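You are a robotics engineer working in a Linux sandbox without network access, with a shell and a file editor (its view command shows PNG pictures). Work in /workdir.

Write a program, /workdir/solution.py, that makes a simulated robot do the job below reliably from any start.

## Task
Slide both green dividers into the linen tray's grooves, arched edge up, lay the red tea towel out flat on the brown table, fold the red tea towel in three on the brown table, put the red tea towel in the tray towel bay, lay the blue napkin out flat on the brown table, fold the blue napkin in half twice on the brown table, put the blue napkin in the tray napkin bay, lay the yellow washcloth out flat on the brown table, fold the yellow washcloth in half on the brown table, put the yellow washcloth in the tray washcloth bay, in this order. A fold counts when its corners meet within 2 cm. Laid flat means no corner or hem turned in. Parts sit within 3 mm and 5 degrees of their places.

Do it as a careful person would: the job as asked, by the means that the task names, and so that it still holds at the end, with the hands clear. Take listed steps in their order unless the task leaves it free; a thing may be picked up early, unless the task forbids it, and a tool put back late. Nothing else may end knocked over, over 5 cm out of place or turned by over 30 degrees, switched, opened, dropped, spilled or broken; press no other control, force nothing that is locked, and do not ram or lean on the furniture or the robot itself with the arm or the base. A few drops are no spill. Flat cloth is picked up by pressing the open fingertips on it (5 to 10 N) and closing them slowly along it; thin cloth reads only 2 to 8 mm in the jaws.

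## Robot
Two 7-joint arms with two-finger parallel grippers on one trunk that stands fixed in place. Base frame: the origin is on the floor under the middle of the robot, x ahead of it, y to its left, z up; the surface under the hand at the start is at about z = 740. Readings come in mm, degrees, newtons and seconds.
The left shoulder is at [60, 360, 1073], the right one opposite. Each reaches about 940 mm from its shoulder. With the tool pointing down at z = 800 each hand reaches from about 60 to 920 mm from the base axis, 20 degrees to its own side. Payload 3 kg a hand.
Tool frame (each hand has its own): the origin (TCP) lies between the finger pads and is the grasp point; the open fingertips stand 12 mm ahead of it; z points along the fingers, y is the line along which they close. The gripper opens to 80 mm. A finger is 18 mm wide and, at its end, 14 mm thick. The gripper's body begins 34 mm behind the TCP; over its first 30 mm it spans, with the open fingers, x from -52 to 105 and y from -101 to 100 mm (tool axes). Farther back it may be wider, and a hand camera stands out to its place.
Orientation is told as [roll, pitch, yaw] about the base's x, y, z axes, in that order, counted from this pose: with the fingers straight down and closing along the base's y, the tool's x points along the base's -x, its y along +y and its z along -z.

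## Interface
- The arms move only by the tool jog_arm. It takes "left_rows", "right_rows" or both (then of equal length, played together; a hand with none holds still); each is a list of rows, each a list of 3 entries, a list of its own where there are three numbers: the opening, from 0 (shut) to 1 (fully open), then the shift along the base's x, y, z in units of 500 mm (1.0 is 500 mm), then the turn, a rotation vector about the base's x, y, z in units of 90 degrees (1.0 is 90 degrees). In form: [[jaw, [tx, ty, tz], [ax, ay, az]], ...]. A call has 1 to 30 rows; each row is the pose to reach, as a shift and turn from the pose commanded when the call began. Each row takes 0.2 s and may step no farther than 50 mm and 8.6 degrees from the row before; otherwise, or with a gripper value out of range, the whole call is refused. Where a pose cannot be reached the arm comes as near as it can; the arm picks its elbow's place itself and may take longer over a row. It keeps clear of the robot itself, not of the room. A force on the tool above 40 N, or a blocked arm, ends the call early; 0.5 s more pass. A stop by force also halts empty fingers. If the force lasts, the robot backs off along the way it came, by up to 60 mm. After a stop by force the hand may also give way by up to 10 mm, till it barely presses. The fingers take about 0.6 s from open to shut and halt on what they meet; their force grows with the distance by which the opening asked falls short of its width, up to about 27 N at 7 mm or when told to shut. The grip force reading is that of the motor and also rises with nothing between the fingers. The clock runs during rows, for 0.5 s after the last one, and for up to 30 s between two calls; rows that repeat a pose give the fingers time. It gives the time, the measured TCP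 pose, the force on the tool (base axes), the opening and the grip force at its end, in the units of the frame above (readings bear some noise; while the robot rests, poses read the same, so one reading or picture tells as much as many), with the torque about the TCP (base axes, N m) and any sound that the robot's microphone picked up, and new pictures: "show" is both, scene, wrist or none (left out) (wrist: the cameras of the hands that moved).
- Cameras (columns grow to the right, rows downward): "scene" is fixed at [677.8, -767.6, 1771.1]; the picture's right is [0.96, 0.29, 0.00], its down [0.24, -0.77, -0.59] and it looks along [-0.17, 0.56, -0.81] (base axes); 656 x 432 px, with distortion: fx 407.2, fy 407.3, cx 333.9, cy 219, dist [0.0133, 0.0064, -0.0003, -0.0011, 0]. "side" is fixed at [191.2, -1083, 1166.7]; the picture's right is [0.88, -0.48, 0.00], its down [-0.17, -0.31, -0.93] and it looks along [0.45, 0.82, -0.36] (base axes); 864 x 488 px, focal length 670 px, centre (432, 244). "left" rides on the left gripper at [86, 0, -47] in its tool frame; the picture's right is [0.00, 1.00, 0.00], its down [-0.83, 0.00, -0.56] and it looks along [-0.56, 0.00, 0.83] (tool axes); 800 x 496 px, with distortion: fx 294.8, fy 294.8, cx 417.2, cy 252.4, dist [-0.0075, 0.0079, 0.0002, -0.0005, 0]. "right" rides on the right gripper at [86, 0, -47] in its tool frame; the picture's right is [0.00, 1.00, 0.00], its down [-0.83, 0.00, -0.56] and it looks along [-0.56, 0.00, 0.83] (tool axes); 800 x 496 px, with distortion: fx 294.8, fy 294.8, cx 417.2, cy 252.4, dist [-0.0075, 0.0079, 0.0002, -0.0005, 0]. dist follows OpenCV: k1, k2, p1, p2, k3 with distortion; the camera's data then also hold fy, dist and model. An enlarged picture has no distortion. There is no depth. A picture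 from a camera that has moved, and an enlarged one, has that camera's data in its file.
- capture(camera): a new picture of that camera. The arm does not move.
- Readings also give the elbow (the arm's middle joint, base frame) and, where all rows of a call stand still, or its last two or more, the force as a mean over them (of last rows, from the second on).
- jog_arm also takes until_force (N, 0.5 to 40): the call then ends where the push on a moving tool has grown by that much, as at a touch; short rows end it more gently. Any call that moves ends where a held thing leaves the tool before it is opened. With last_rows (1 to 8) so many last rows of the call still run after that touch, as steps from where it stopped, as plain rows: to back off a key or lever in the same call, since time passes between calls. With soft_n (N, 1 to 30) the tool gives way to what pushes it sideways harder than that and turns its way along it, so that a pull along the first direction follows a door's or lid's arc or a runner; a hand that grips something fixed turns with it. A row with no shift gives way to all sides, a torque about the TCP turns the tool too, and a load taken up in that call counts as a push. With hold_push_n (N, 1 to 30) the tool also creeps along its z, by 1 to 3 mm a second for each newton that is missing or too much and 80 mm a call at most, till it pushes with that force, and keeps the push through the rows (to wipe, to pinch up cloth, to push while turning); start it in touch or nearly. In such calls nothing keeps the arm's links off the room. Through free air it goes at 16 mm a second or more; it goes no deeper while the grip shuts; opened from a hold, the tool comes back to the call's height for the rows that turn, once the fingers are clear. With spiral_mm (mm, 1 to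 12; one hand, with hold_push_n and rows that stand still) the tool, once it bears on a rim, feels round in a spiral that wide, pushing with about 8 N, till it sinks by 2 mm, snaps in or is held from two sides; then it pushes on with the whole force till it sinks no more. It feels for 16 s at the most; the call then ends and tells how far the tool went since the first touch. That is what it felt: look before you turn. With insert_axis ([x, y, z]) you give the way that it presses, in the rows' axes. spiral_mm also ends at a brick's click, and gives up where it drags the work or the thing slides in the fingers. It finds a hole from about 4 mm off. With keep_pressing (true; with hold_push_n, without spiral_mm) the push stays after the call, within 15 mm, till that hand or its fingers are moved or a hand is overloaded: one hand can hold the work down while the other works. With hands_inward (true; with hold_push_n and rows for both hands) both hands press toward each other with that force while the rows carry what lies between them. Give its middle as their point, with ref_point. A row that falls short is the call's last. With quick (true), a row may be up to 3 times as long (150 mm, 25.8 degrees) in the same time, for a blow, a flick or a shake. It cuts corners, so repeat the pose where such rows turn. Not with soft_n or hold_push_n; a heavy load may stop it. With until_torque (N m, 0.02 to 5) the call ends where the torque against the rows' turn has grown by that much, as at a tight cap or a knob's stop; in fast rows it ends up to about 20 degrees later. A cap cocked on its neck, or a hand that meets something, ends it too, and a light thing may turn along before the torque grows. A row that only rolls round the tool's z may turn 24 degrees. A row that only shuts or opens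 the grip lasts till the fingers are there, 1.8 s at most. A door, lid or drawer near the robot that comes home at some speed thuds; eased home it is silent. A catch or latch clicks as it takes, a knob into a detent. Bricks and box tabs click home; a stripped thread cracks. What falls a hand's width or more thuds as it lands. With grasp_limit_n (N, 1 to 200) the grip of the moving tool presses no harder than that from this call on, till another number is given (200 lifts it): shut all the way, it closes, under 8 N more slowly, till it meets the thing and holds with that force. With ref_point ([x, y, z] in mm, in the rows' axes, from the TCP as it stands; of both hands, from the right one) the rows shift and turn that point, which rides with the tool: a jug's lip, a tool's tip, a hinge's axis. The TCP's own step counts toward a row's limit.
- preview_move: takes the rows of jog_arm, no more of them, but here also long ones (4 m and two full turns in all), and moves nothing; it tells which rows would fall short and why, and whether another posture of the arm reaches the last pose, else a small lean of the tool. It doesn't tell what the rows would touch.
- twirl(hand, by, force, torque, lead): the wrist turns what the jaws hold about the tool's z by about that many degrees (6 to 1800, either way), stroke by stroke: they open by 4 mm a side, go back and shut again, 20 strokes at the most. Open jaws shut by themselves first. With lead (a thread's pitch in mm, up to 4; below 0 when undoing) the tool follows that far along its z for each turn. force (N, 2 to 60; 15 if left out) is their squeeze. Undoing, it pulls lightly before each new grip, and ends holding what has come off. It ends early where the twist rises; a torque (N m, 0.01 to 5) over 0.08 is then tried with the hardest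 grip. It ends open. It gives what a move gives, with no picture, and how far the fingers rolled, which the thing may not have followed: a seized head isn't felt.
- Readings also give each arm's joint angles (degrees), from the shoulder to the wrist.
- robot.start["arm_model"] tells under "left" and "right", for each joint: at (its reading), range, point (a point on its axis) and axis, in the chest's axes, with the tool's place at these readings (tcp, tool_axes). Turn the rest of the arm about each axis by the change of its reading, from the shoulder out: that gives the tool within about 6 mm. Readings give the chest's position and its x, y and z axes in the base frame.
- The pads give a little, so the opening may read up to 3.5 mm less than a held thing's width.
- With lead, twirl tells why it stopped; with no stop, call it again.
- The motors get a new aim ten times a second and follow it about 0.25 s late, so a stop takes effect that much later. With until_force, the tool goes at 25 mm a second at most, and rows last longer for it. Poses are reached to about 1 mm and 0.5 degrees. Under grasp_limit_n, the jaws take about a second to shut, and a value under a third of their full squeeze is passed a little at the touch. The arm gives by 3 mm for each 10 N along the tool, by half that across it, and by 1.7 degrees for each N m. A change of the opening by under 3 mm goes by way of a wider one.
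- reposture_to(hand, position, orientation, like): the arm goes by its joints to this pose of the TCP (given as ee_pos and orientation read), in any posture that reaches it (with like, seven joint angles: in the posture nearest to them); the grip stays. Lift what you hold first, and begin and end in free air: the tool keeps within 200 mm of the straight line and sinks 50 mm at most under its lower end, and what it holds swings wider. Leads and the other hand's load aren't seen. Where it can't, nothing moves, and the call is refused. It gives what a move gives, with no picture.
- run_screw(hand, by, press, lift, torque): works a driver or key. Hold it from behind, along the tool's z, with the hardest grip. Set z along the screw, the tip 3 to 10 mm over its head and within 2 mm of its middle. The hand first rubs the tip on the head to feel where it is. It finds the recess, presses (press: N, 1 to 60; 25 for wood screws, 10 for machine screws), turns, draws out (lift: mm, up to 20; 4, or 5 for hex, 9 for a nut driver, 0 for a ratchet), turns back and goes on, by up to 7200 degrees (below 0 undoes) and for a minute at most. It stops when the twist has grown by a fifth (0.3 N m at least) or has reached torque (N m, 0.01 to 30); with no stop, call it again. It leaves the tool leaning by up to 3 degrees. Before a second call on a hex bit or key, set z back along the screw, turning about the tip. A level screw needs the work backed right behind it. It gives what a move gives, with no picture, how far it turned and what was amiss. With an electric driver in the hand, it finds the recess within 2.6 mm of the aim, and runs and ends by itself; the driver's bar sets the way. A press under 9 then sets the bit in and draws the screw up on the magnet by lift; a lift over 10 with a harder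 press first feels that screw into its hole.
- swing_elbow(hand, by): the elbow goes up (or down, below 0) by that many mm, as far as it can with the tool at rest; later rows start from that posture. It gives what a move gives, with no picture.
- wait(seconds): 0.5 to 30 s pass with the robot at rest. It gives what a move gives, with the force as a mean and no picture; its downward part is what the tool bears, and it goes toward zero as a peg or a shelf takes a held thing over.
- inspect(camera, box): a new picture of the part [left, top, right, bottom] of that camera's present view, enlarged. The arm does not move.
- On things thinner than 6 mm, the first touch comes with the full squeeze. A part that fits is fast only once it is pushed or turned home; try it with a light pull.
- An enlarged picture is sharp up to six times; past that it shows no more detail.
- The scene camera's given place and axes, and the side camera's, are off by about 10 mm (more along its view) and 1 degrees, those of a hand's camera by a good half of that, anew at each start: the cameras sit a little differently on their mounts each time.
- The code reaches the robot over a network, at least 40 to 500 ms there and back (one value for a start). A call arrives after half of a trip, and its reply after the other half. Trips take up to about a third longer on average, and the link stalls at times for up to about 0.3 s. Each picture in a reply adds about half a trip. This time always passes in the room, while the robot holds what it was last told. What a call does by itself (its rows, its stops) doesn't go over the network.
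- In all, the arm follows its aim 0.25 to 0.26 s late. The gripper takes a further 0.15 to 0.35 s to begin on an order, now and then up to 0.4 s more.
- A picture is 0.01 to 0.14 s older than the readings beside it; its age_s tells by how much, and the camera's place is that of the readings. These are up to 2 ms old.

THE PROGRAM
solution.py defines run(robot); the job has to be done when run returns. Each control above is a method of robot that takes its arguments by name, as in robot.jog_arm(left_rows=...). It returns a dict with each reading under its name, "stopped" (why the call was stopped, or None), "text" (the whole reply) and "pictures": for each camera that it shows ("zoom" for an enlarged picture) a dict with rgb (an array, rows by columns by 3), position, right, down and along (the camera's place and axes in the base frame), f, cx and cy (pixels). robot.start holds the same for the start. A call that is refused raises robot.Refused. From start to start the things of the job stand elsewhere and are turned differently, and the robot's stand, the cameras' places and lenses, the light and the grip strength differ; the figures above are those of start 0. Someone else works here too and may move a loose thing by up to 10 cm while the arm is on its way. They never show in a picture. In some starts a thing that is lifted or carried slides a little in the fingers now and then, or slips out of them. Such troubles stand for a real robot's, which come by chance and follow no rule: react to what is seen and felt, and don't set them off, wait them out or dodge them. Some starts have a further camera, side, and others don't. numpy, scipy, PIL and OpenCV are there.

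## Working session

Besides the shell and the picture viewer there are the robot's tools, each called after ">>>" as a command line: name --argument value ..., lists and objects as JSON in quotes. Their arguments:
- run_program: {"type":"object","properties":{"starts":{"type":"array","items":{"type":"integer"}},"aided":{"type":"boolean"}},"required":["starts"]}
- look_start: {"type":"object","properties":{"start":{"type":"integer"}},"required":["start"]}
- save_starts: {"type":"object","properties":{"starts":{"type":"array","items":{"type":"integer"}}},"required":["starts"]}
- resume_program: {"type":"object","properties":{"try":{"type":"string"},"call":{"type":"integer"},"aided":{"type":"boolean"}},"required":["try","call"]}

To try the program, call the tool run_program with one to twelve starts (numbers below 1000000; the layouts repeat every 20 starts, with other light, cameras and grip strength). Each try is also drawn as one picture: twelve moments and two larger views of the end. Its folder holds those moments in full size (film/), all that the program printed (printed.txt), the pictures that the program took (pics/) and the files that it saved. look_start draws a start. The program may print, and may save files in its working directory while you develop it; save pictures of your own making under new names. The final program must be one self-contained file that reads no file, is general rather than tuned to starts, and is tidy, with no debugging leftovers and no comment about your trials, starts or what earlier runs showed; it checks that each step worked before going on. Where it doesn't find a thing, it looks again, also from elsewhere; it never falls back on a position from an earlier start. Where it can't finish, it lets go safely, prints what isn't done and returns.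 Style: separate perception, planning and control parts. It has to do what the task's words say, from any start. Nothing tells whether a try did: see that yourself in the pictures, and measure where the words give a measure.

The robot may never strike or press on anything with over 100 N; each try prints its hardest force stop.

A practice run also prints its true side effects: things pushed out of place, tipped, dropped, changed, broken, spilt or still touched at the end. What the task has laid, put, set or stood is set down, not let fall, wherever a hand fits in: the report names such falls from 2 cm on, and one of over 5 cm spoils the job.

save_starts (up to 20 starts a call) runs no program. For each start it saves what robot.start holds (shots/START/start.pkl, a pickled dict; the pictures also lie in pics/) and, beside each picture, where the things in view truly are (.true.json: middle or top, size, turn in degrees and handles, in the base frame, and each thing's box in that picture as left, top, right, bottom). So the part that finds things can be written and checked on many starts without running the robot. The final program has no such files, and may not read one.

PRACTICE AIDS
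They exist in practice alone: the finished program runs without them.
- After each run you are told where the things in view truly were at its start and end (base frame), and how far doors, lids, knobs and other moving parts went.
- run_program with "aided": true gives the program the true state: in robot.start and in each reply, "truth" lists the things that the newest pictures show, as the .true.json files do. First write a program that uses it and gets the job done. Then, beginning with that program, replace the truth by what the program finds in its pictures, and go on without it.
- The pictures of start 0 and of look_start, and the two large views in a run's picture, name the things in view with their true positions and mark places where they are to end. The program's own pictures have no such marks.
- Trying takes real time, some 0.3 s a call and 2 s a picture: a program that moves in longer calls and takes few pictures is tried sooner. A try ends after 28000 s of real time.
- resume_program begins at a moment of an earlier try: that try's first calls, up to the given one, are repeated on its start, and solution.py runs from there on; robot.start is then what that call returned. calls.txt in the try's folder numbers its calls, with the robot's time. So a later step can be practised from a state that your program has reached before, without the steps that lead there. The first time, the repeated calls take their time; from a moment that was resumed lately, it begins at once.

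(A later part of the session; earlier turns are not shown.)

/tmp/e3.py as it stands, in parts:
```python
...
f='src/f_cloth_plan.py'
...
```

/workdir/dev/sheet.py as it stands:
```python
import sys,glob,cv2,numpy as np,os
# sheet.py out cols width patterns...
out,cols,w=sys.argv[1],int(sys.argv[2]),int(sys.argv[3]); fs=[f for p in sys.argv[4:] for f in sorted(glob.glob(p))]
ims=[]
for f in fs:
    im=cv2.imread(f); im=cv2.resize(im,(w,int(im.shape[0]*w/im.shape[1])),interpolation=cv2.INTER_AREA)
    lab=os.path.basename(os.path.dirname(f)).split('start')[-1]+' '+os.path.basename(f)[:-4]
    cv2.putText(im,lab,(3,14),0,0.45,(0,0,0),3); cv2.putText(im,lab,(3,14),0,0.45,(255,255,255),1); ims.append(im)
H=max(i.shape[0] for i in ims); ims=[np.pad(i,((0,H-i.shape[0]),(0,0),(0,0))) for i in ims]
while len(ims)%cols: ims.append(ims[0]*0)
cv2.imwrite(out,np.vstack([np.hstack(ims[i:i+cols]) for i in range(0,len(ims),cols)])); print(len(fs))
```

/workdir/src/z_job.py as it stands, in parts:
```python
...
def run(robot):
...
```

View /workdir/v/a.png

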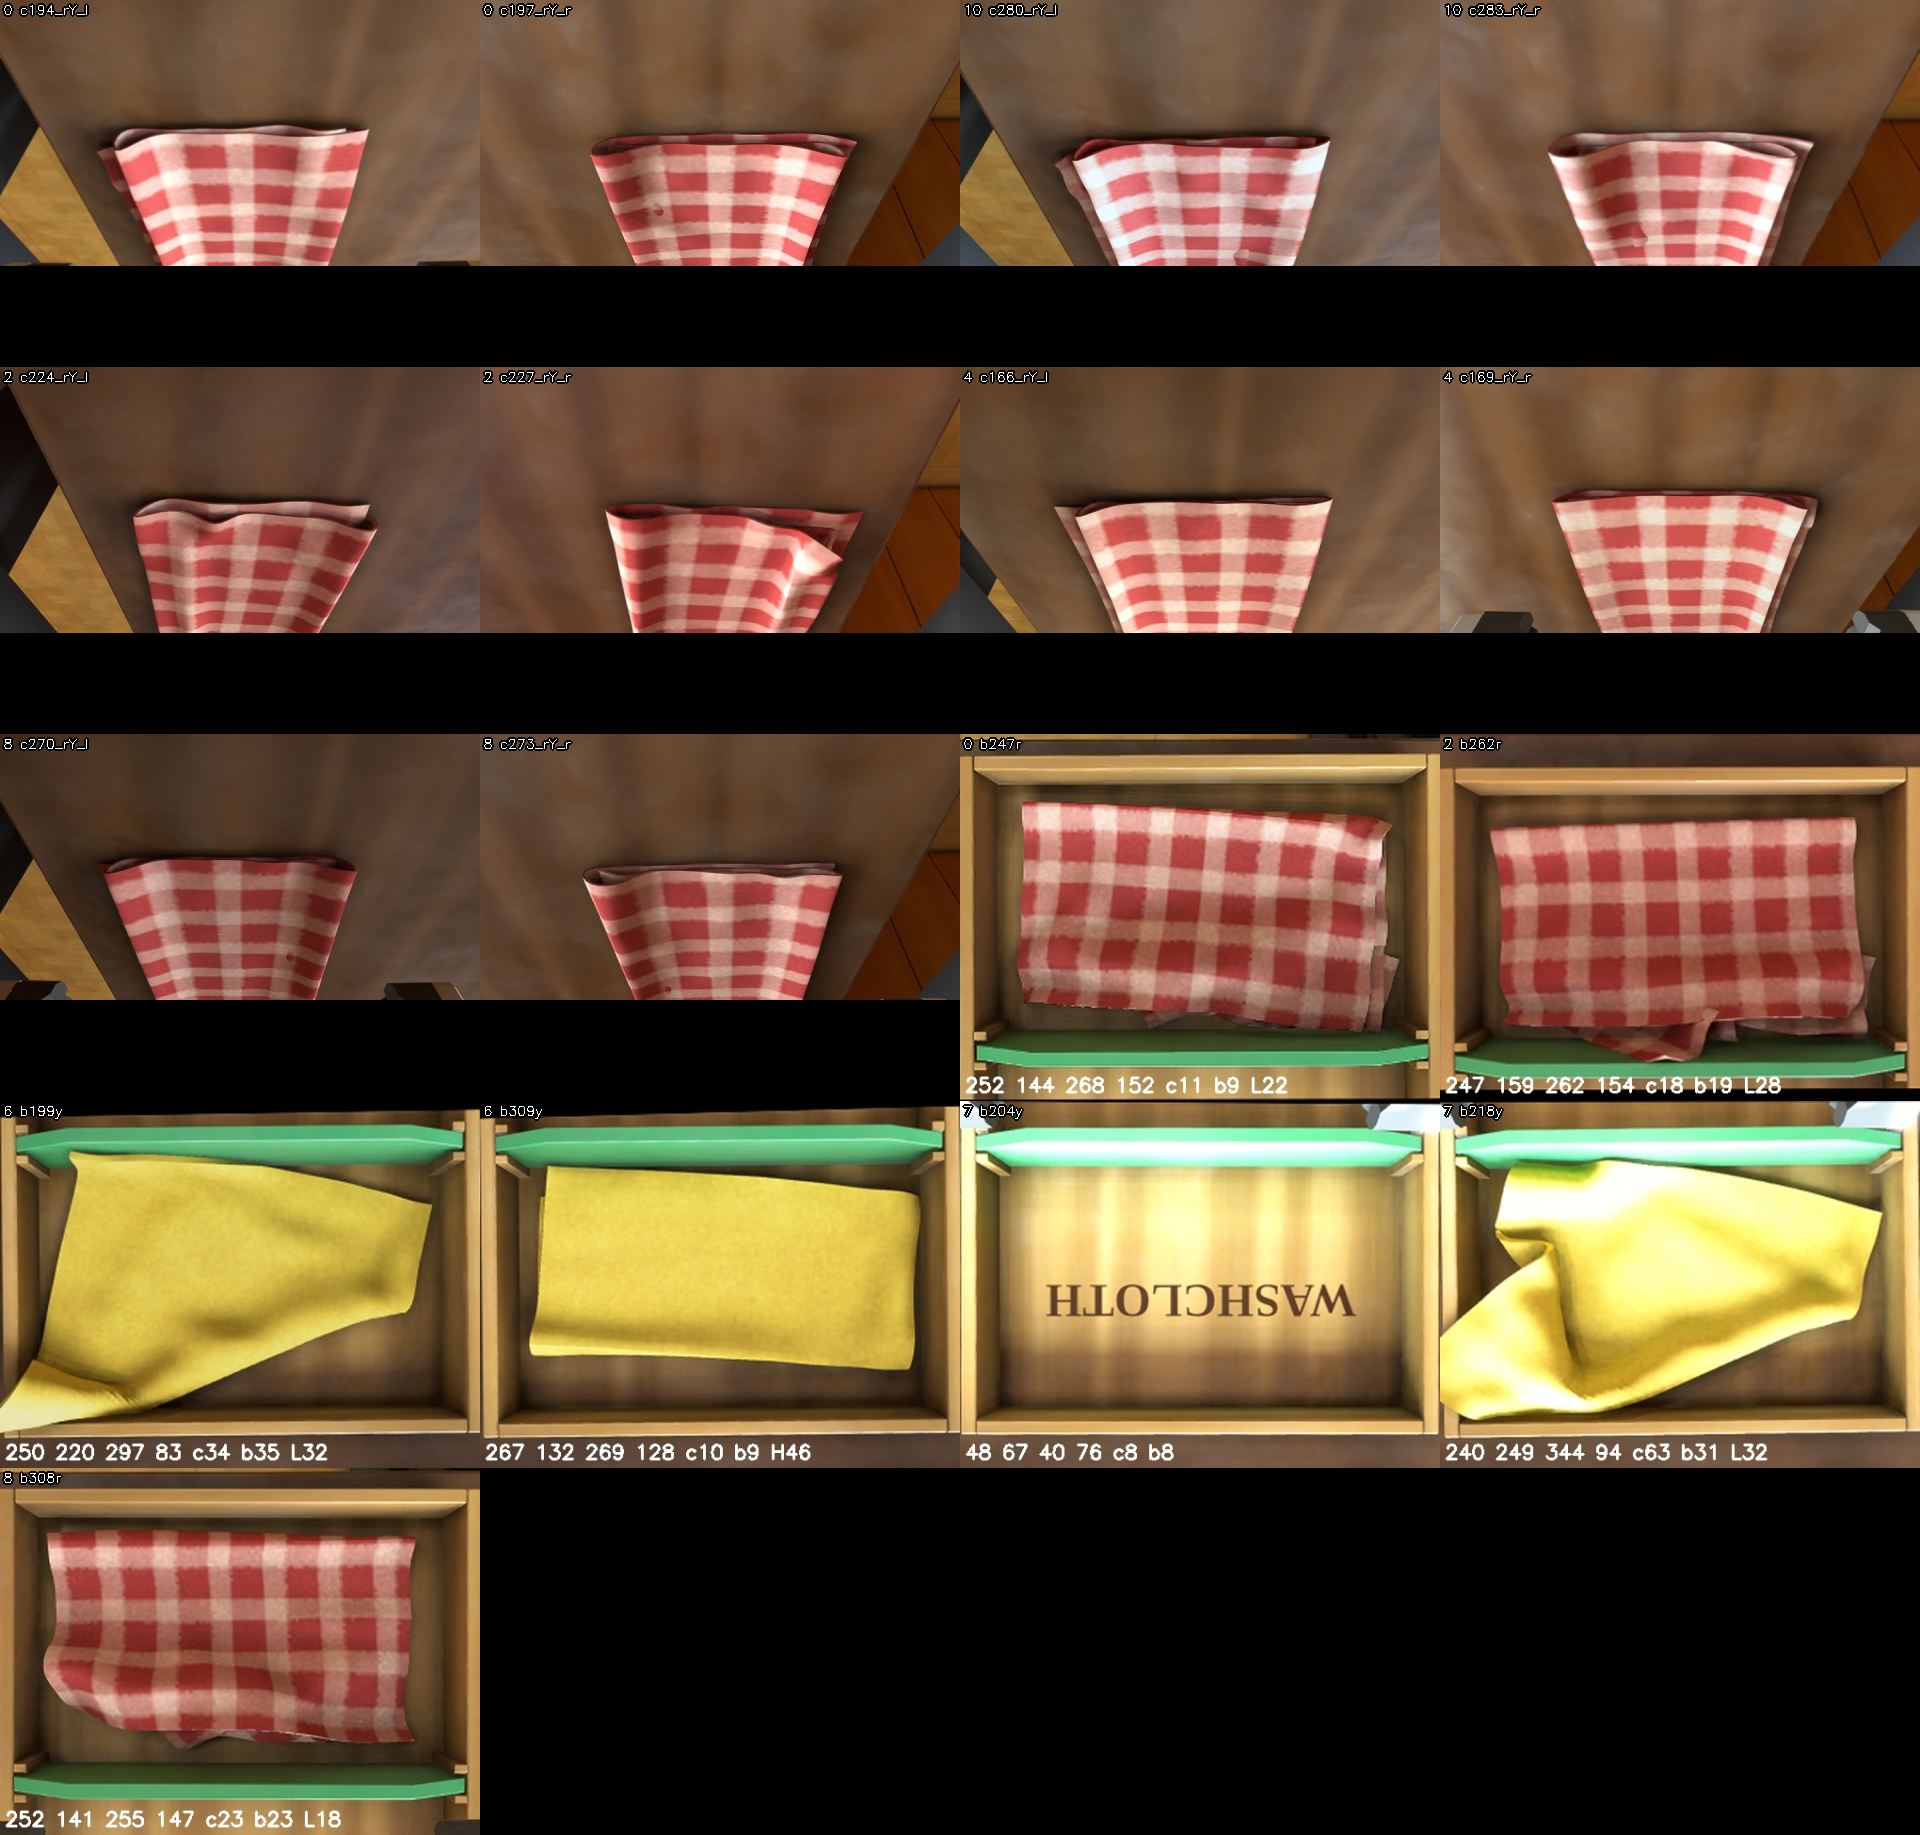

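```bash
cd /workdir; ls runs/019_start0/ runs/019_start9 | tr '\n' ' '; grep -nE "^\[(29[5-9]|30[0-7])\]" runs/019_start0/log.txt | cut -c1-420; grep -E "^\[(21[6-9]|22[0-3])\]" runs/019_start3/log.txt | cut -c1-420; grep -E "^\[(15[89]|16[0-6])\]" runs/019_start5/log.txt | cut -c1-420
```

```text
runs/019_start0/: b247r.jpg bay247r.pkl c194_rY_l.jpg c197_rY_r.jpg c329_bN_l.jpg c332_bN_r.jpg calls.txt f182_drahang_l.jpg f182_drahang_r.jpg f184_dralaid_l.jpg f184_dralaid_r.jpg f238_layhang_l.jpg f238_layhang_r.jpg f240_laydown_l.jpg f240_laydown_r.jpg f302_drahang_l.jpg f302_drahang_r.jpg f303_dralaid_l.jpg f303_dralaid_r.jpg f318_drahang_l.jpg f318_drahang_r.jpg f319_dralaid_l.jpg f319_dralaid_r.jpg film film.png log.txt o070b.jpg o080r.jpg o091y.jpg o101r.jpg o117r.jpg o130r.jpg o145r.jpg o160r.jpg o174r.jpg o191r.jpg o216r.jpg o231r.jpg o251b.jpg o262b.jpg o277b.jpg o292b.jpg o310b.jpg o326b.jpg o336b.jpg o347b.jpg p070.pkl p080.pkl p091.pkl p101.pkl p117.pkl p130.pkl p145.pkl p160.pkl p174.pkl p191.pkl p216.pkl p231.pkl p251.pkl p262.pkl p277.pkl p292.pkl p310.pkl p326.pkl p336.pkl p347.pkl pics printed.txt s181_drape_scene.jpg s182_drape_side.jpg s237_lay_in_scene.jpg s238_lay_in_side.jpg s301_drape_scene.jpg s302_drape_side.jpg s317_drape_scene.jpg s318_drape_side.jpg solution.py  runs/019_start9: c238_bN_l.jpg c241_bN_r.jpg c335_bN_l.jpg c338_bN_r.jpg calls.txt f211_drahang_l.jpg f211_drahang_r.jpg f212_dralaid_l.jpg f212_dralaid_r.jpg f227_drahang_l.jpg f227_drahang_r.jpg f228_dralaid_l.jpg f228_dralaid_r.jpg f308_drahang_l.jpg f308_drahang_r.jpg f309_dralaid_l.jpg f309_dralaid_r.jpg f324_drahang_l.jpg f324_drahang_r.jpg f325_dralaid_l.jpg f325_dralaid_r.jpg film film.png log.txt o071r.jpg o081b.jpg o092y.jpg o102b.jpg o117b.jpg o131b.jpg o147b.jpg o149b.jpg o160b.jpg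 o171b.jpg o186b.jpg o200b.jpg o219b.jpg o235b.jpg o245b.jpg o256b.jpg o271b.jpg o285b.jpg o300b.jpg o316b.jpg o332b.jpg p071.pkl p081.pkl p092.pkl p102.pkl p117.pkl p131.pkl p147.pkl p149.pkl p160.pkl p171.pkl p186.pkl p200.pkl p219.pkl p235.pkl p245.pkl p256.pkl p271.pkl p285.pkl p300.pkl p316.pkl p332.pkl pics printed.txt s210_drape_scene.jpg s211_drape_side.jpg s226_drape_scene.jpg s227_drape_side.jpg s307_drape_scene.jpg s308_drape_side.jpg s323_drape_scene.jpg s324_drape_side.jpg solution.py 354:[295] pinch<make_fold t=773.7  l:[357.2,148.5,762.9][-0.2,0.2,-1.1] F[-0.4  0.5 -0.1] w39.9 J[37,18,0,159,6,3,30] E[200,258,1349] r:[623.1,142.4,762.8][0.2,0.3,179.1] F[ 0.3 -0.6  0.5] w39.6 J[40,62,2,68,-3,50,-136] E[299,-152,1149]
355:[296] pinch<make_fold t=776.0 hold inse STOP in row 6 (left hand): the force on the tool passed its limit at 40 N (the readings are from  l:[357.7,147.8,753.6][0.0,0.1,-1.0] F[-0.9 -0.2  2.1] w33.9 J[37,20,0,159,6,2,30] E[208,253,1341] r:[623.9,143.9,753.8][0.0,0.3,178.6] F[-1.  -0.2  0.5] w34.1 J[40,63,2,66,-3,50,-135] E[304,-153,1143]
356:[297] pinch<make_fold t=777.9 hold inse STOP in row 4 (left hand): the force on the tool passed its limit at 40 N (the readings are from  l:[357.6,147.5,753.7][0.0,0.0,-1.0] F[-1.1  0.4  2.7] w22.7 J[37,20,0,159,6,2,30] E[207,246,1343] r:[624.4,143.4,753.8][0.0,0.1,179.1] F[-0.2  0.5  1.3] w22.8 J[40,63,3,66,-3,50,-136] E[306,-153,1143]
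357:[298] pinch<make_fold t=782.5 hold inse  l:[357.1,147.3,754.0][0.0,-0.1,-1.2] F[-1.   1.   5.8] w1.6 J[38,20,0,159,6,1,30] E[207,246,1343] r:[624.8,143.7,753.5][-0.2,0.0,179.1] F[0.5 0.9 5.5] w1.9 J[40,64,3,66,-3,50,-136] E[303,-154,1140]
359:[299] carry<drape t=784.1  l:[352.3,149.5,878.5][0.0,-0.1,-1.1] F[ 3.8  0.2 -0.6] w1.6 J[41,-9,-6,164,-2,25,36] E[90,346,1399] r:[627.7,140.1,872.8][0.0,-0.3,179.1] F[-3.1 -0.4  0.6] w1.9 J[38,51,5,70,-4,59,-136] E[288,-171,1209]
360:[300] carry<drape t=786.2  l:[385.6,68.3,896.5][0.0,0.4,-0.1] F[ 0.6 -0.2 -0.4] w1.6 J[44,0,-2,149,0,32,41] E[121,305,1389] r:[658.7,69.4,897.9][0.3,0.0,179.7] F[-1.2 -0.1 -0.4] w1.9 J[34,45,3,78,-3,58,-143] E[291,-202,1240]
361:[301] inspect far_snap<mark
362:[302] inspect far_snap<mark
364:[303] carry<drape t=790.8  l:[385.6,271.2,762.6][0.0,-0.4,0.4] F[ 6.   1.2 -0.4] w1.6 J[18,16,0,164,8,-1,10] E[220,308,1353] r:[658.2,276.2,763.9][-31.4,26.3,172.6] F[-6.3 -0.3  4.6] w1.9 J[45,80,3,50,-8,10,-129] E[284,-126,1048]
366:[304] let_go<drape t=794.1  l:[387.3,272.7,762.7][0.0,-0.5,0.5] F[-0.4 -0.4 -0.2] w23.5 J[18,16,0,164,8,0,10] E[220,308,1353] r:[656.6,277.7,767.2][-31.5,26.4,172.6] F[0.4 1.2 3.4] w23.3 J[45,79,3,51,-8,10,-129] E[286,-127,1055]
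367:[305] let_go<drape t=795.1 STOP in row 3 (right hand): the force on the tool passed its limit at 40 N (the readings are from l:[384.9,275.5,761.6][0.0,-0.2,0.4] F[-0.2 -0.9  0.3] w23.5 J[16,16,0,164,8,-1,9] E[219,312,1353] r:[658.6,278.3,769.4][-35.3,29.3,170.8] F[-1.   0.   0.4] w24.0 J[46,80,1,52,-8,4,-127] E[285,-126,1049]
368:[306] let_go<drape t=797.1  l:[386.5,295.2,886.5][-0.1,-0.4,0.4] F[-0.3  1.  -0.8] w23.5 J[19,-15,-9,168,-5,26,15] E[61,374,1399] r:[659.1,300.9,891.1][-32.1,26.2,172.2] F[ 0.4 -0.8  0. ] w24.0 J[45,66,4,56,-9,17,-127] E[285,-127,1127]
369:[307] fly<clear_for t=801.6 hand posi orie like  l:[386.4,295.4,886.5][-0.1,-0.4,0.5] F[ 1.  -0.4 -0.2] w23.5 J[19,-15,-9,168,-5,26,15] E[61,374,1399] r:[400.1,-379.8,1049.9][0.0,-0.1,60.0] F[0.8 0.3 0.4] w24.0 J[-2,-36,-1,156,0,60,-63] E[-61,-355,1380]
[216] carry<drape t=532.6  l:[527.9,286.1,874.0][0.1,-12.2,-87.5] F[ 0.3 -2.2  0.3] w2.4 J[-10,8,17,143,20,28,-98] E[182,357,1374] r:[534.4,149.6,874.2][0.4,-11.9,92.7] F[0.8 2.3 0.1] w2.2 J[42,36,4,99,11,38,-56] E[239,-183,1280]
[217] carry<drape t=536.6  l:[245.1,66.9,900.0][-2.0,-8.6,-89.8] F[-0.4 -1.1 -0.5] w2.4 J[21,-21,43,167,44,29,-66] E[-14,327,1390] r:[245.4,-68.8,899.1][2.1,-8.6,89.7] F[ 0.1 -0.5 -0.5] w2.2 J[50,-17,9,169,23,23,-52] E[40,-364,1399]
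[218] inspect far_snap<mark
[219] inspect far_snap<mark
[220] carry<drape t=541.0 STOP in row 15 (right hand): the arm was blocked; the commanded pose is now the measured one l:[390.0,68.6,778.6][-0.5,-11.9,-89.8] F[ 0.  -1.   0.2] w2.4 J[14,23,25,151,12,2,-65] E[237,278,1336] r:[390.1,-68.4,778.7][0.2,-11.9,90.0] F[0.5 0.5 0.4] w2.2 J[44,21,3,146,56,9,-99] E[190,-225,1338]
[221] carry<drape t=545.5 STOP in row 19 (left hand): the arm was blocked (arm near the other arm); the commanded pose is n l:[499.7,285.9,856.8][-0.5,-12.3,-87.3] F[-0.4  0.8 -0.9] w2.4 J[-6,7,15,148,25,25,-102] E[181,354,1376] r:[505.6,153.7,851.1][0.5,-11.6,92.2] F[ 0.5 -0.5 -2.9] w2.2 J[51,36,-3,104,18,34,-58] E[221,-167,1284]
[222] let_go<carry t=546.7  l:[499.0,283.1,859.1][0.0,-12.3,-87.6] F[ 0.1  0.6 -0.2] w34.3 J[-6,7,15,148,25,25,-102] E[176,351,1376] r:[503.7,155.0,854.8][0.2,-12.0,92.3] F[-1.1  0.6  0.3] w34.2 J[51,35,-3,104,18,34,-58] E[220,-169,1284]
[223] let_go<carry t=547.9  l:[498.5,284.0,883.9][0.0,-12.3,-87.6] F[ 0.2 -0.1  0.2] w34.3 J[-7,2,15,148,24,29,-100] E[154,348,1387] r:[502.5,154.7,879.6][0.2,-12.0,92.3] F[ 0.4 -0.1 -0.1] w34.2 J[52,33,-4,104,18,36,-57] E[218,-174,1297]
[158] inspect far_snap<mark
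[159] carry<drape t=359.9  l:[385.9,269.7,761.6][0.0,-0.3,0.0] F[ 6.  -0.3  0.4] w2.2 J[16,16,0,164,2,0,14] E[222,314,1352] r:[655.2,272.0,763.6][-28.0,23.8,174.2] F[-4.7 -1.1  0.2] w2.0 J[44,78,4,52,-8,15,-130] E[291,-127,1060]
[160] let_go<drape t=362.4  l:[386.8,270.2,761.1][0.0,-0.3,-0.1] F[ 0.   0.3 -0.2] w24.4 J[16,17,0,164,2,0,14] E[224,310,1352] r:[654.4,273.2,766.4][-28.1,24.0,174.0] F[-0.1  1.5  2.9] w23.5 J[45,77,3,52,-8,14,-129] E[292,-128,1060]
[161] let_go<drape t=363.9 STOP in row 5 (right hand): the force on the tool passed its limit at 46 N (the readings are from l:[385.8,280.1,761.5][-0.1,0.2,-0.1] F[-0.2 -0.4  0.6] w24.4 J[14,16,0,164,2,0,12] E[224,321,1352] r:[663.9,282.2,780.2][-43.2,35.0,166.2] F[ 0.  -0.7  0.4] w23.8 J[48,83,-5,50,-6,-6,-124] E[280,-122,1026]
[162] let_go<drape t=365.9  l:[387.0,295.6,888.3][-0.2,-0.1,-0.1] F[ 0.2 -0.2 -0.1] w24.4 J[12,-15,-1,168,-1,27,11] E[56,365,1399] r:[654.4,294.2,893.6][-28.9,24.1,173.4] F[-0.6 -0.1  0.7] w23.8 J[45,64,4,58,-9,21,-127] E[284,-131,1139]
[163] fly<clear_for t=370.3 hand posi orie like  l:[386.8,295.9,888.2][-0.2,-0.1,-0.1] F[-0.4 -0.3 -0.1] w24.4 J[12,-15,-2,168,-1,27,11] E[56,365,1399] r:[400.6,-379.2,1050.5][0.0,0.0,60.0] F[ 0.8  0.9 -0.4] w23.8 J[-1,-36,-2,156,-1,60,-62] E[-59,-359,1378]
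[164] fly<view_of t=373.8 hand posi orie like  l:[603.1,219.7,1162.5][-0.1,23.7,0.1] F[-0.4  0.3 -0.5] w24.4 J[12,17,0,80,5,106,13] E[226,325,1350] r:[400.2,-379.4,1050.1][0.0,0.0,60.0] F[-0.2  0.  -0.8] w23.8 J[-2,-36,-2,156,-1,60,-62] E[-59,-359,1378]
[165] view_of<look t=376.1  l:[601.8,220.4,1162.2][0.1,24.2,-0.3] F[0.5 0.7 0.4] w79.7 J[12,17,0,80,5,107,12] E[226,325,1350]
[166] inspect view_of<look
```

```bash
cd /workdir; python3 - <<'EOF'
import glob,re,subprocess
fs=[]
for s in (0,1,3,9,11):
    d=f'runs/019_start{s}/'
    for c in sorted(glob.glob(d+'c*_bN_l.jpg')):
        n=int(re.search(r'c(\d+)_',c.split('/')[-1])[1])
        h=[f for f in sorted(glob.glob(d+'f*_drahang_l.jpg')) if int(f.split('/')[-1][1:4])<n][-1]
        r=[f for f in sorted(glob.glob(d+'c*_bN_r.jpg')) if int(f.split('/')[-1][1:4])>n][0]
        fs+=[h,h.replace('_l.','_r.'),c,r]
subprocess.run(['python3','dev/sheet.py','v/a.png','4','440',*fs])
EOF
```

```text
32
```

View /workdir/v/a.png

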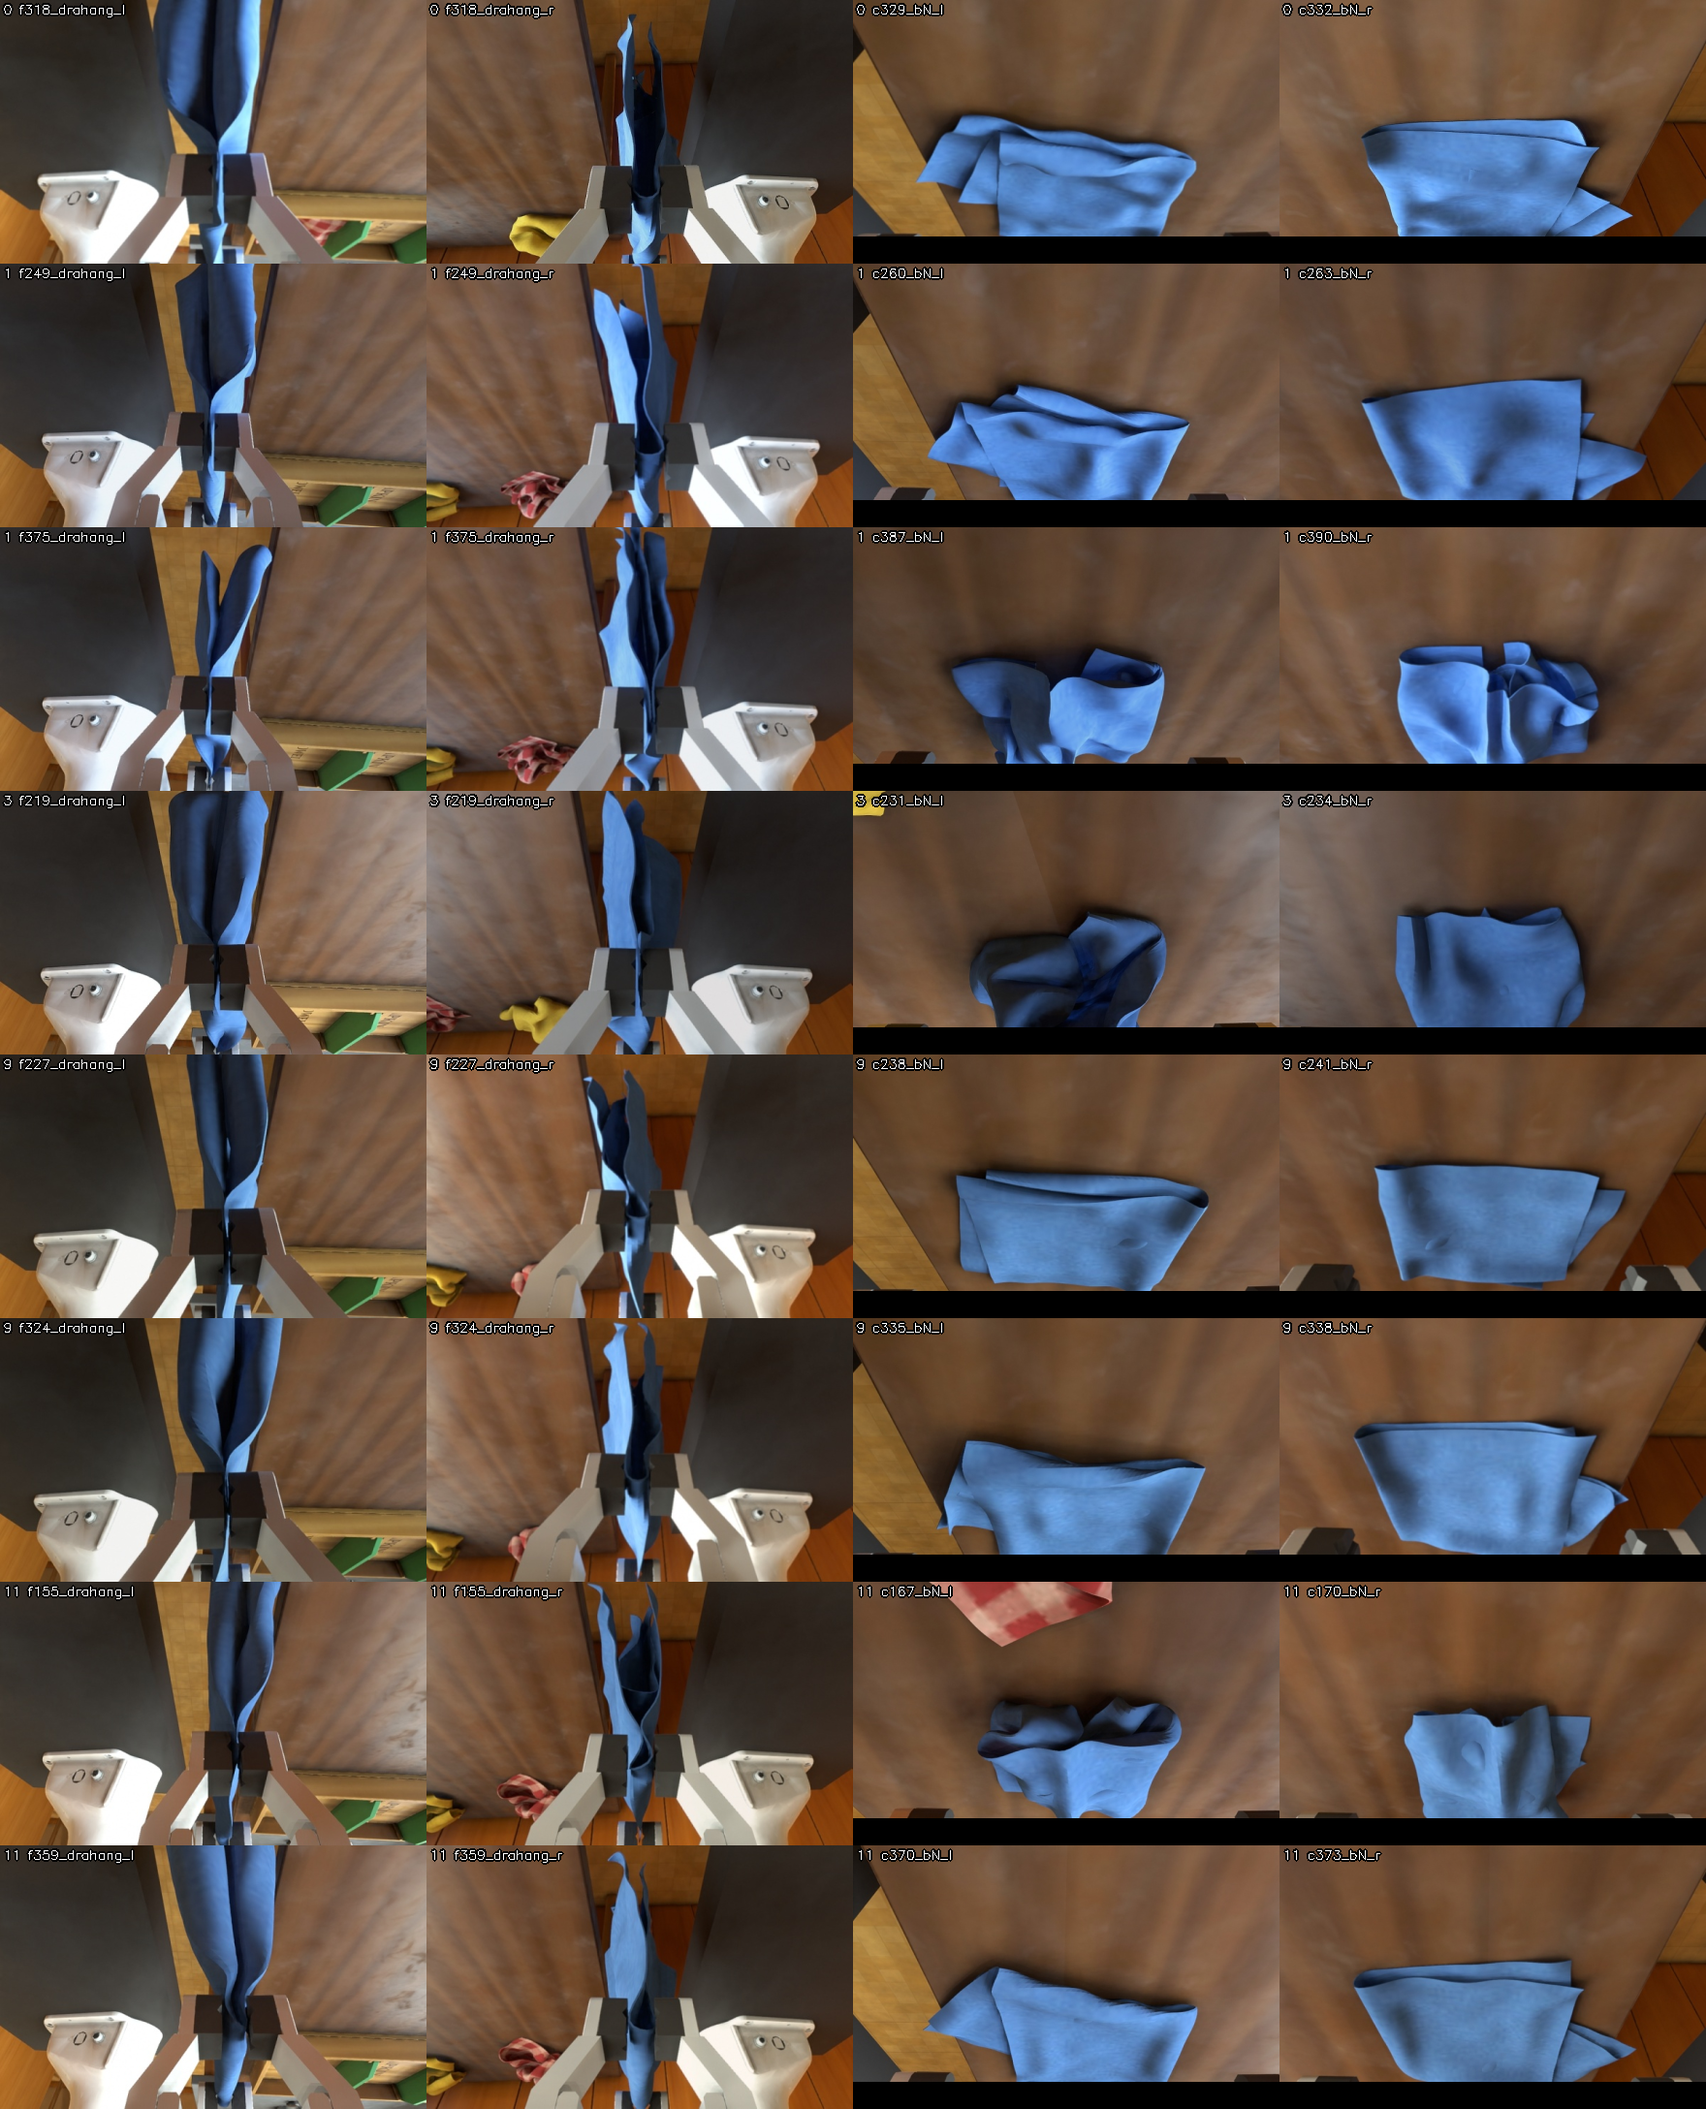

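```bash
cd /workdir; ls; wc -l src/*.py; ls dev
```

```text
__pycache__
dev
log.txt
pics
runs
shots
solution.py
src
start0
v
  117 src/a_base.py
  141 src/b_camera.py
  214 src/c_rigid.py
  159 src/d_cloth.py
  170 src/e_plan.py
  303 src/f_cloth_plan.py
  155 src/g_arms.py
   73 src/h_scene.py
  188 src/i_dividers.py
  257 src/j_cloth.py
  146 src/k_linen.py
   20 src/z_job.py
 1943 total
band.py
build.sh
cal2.py
cal_test.py
cl.py
col.py
crop.py
dbg2.py
dc.py
debug.py
dry.py
dv.py
e.sh
e1.py
e2.py
e3.py
e4.py
e5.py
e6.py
ed.py
ev.py
ev.sh
folds.py
keys.py
lib0.py
lib1.py
mont.py
mounts.pkl
per1.py
pick.py
sheet.py
src_013
src_015
src_017
summ.py
t.py
w.py
x1.py
x2.py
x3.py
x4.py
x5.py
x6.py
x7.py
x8.py
```

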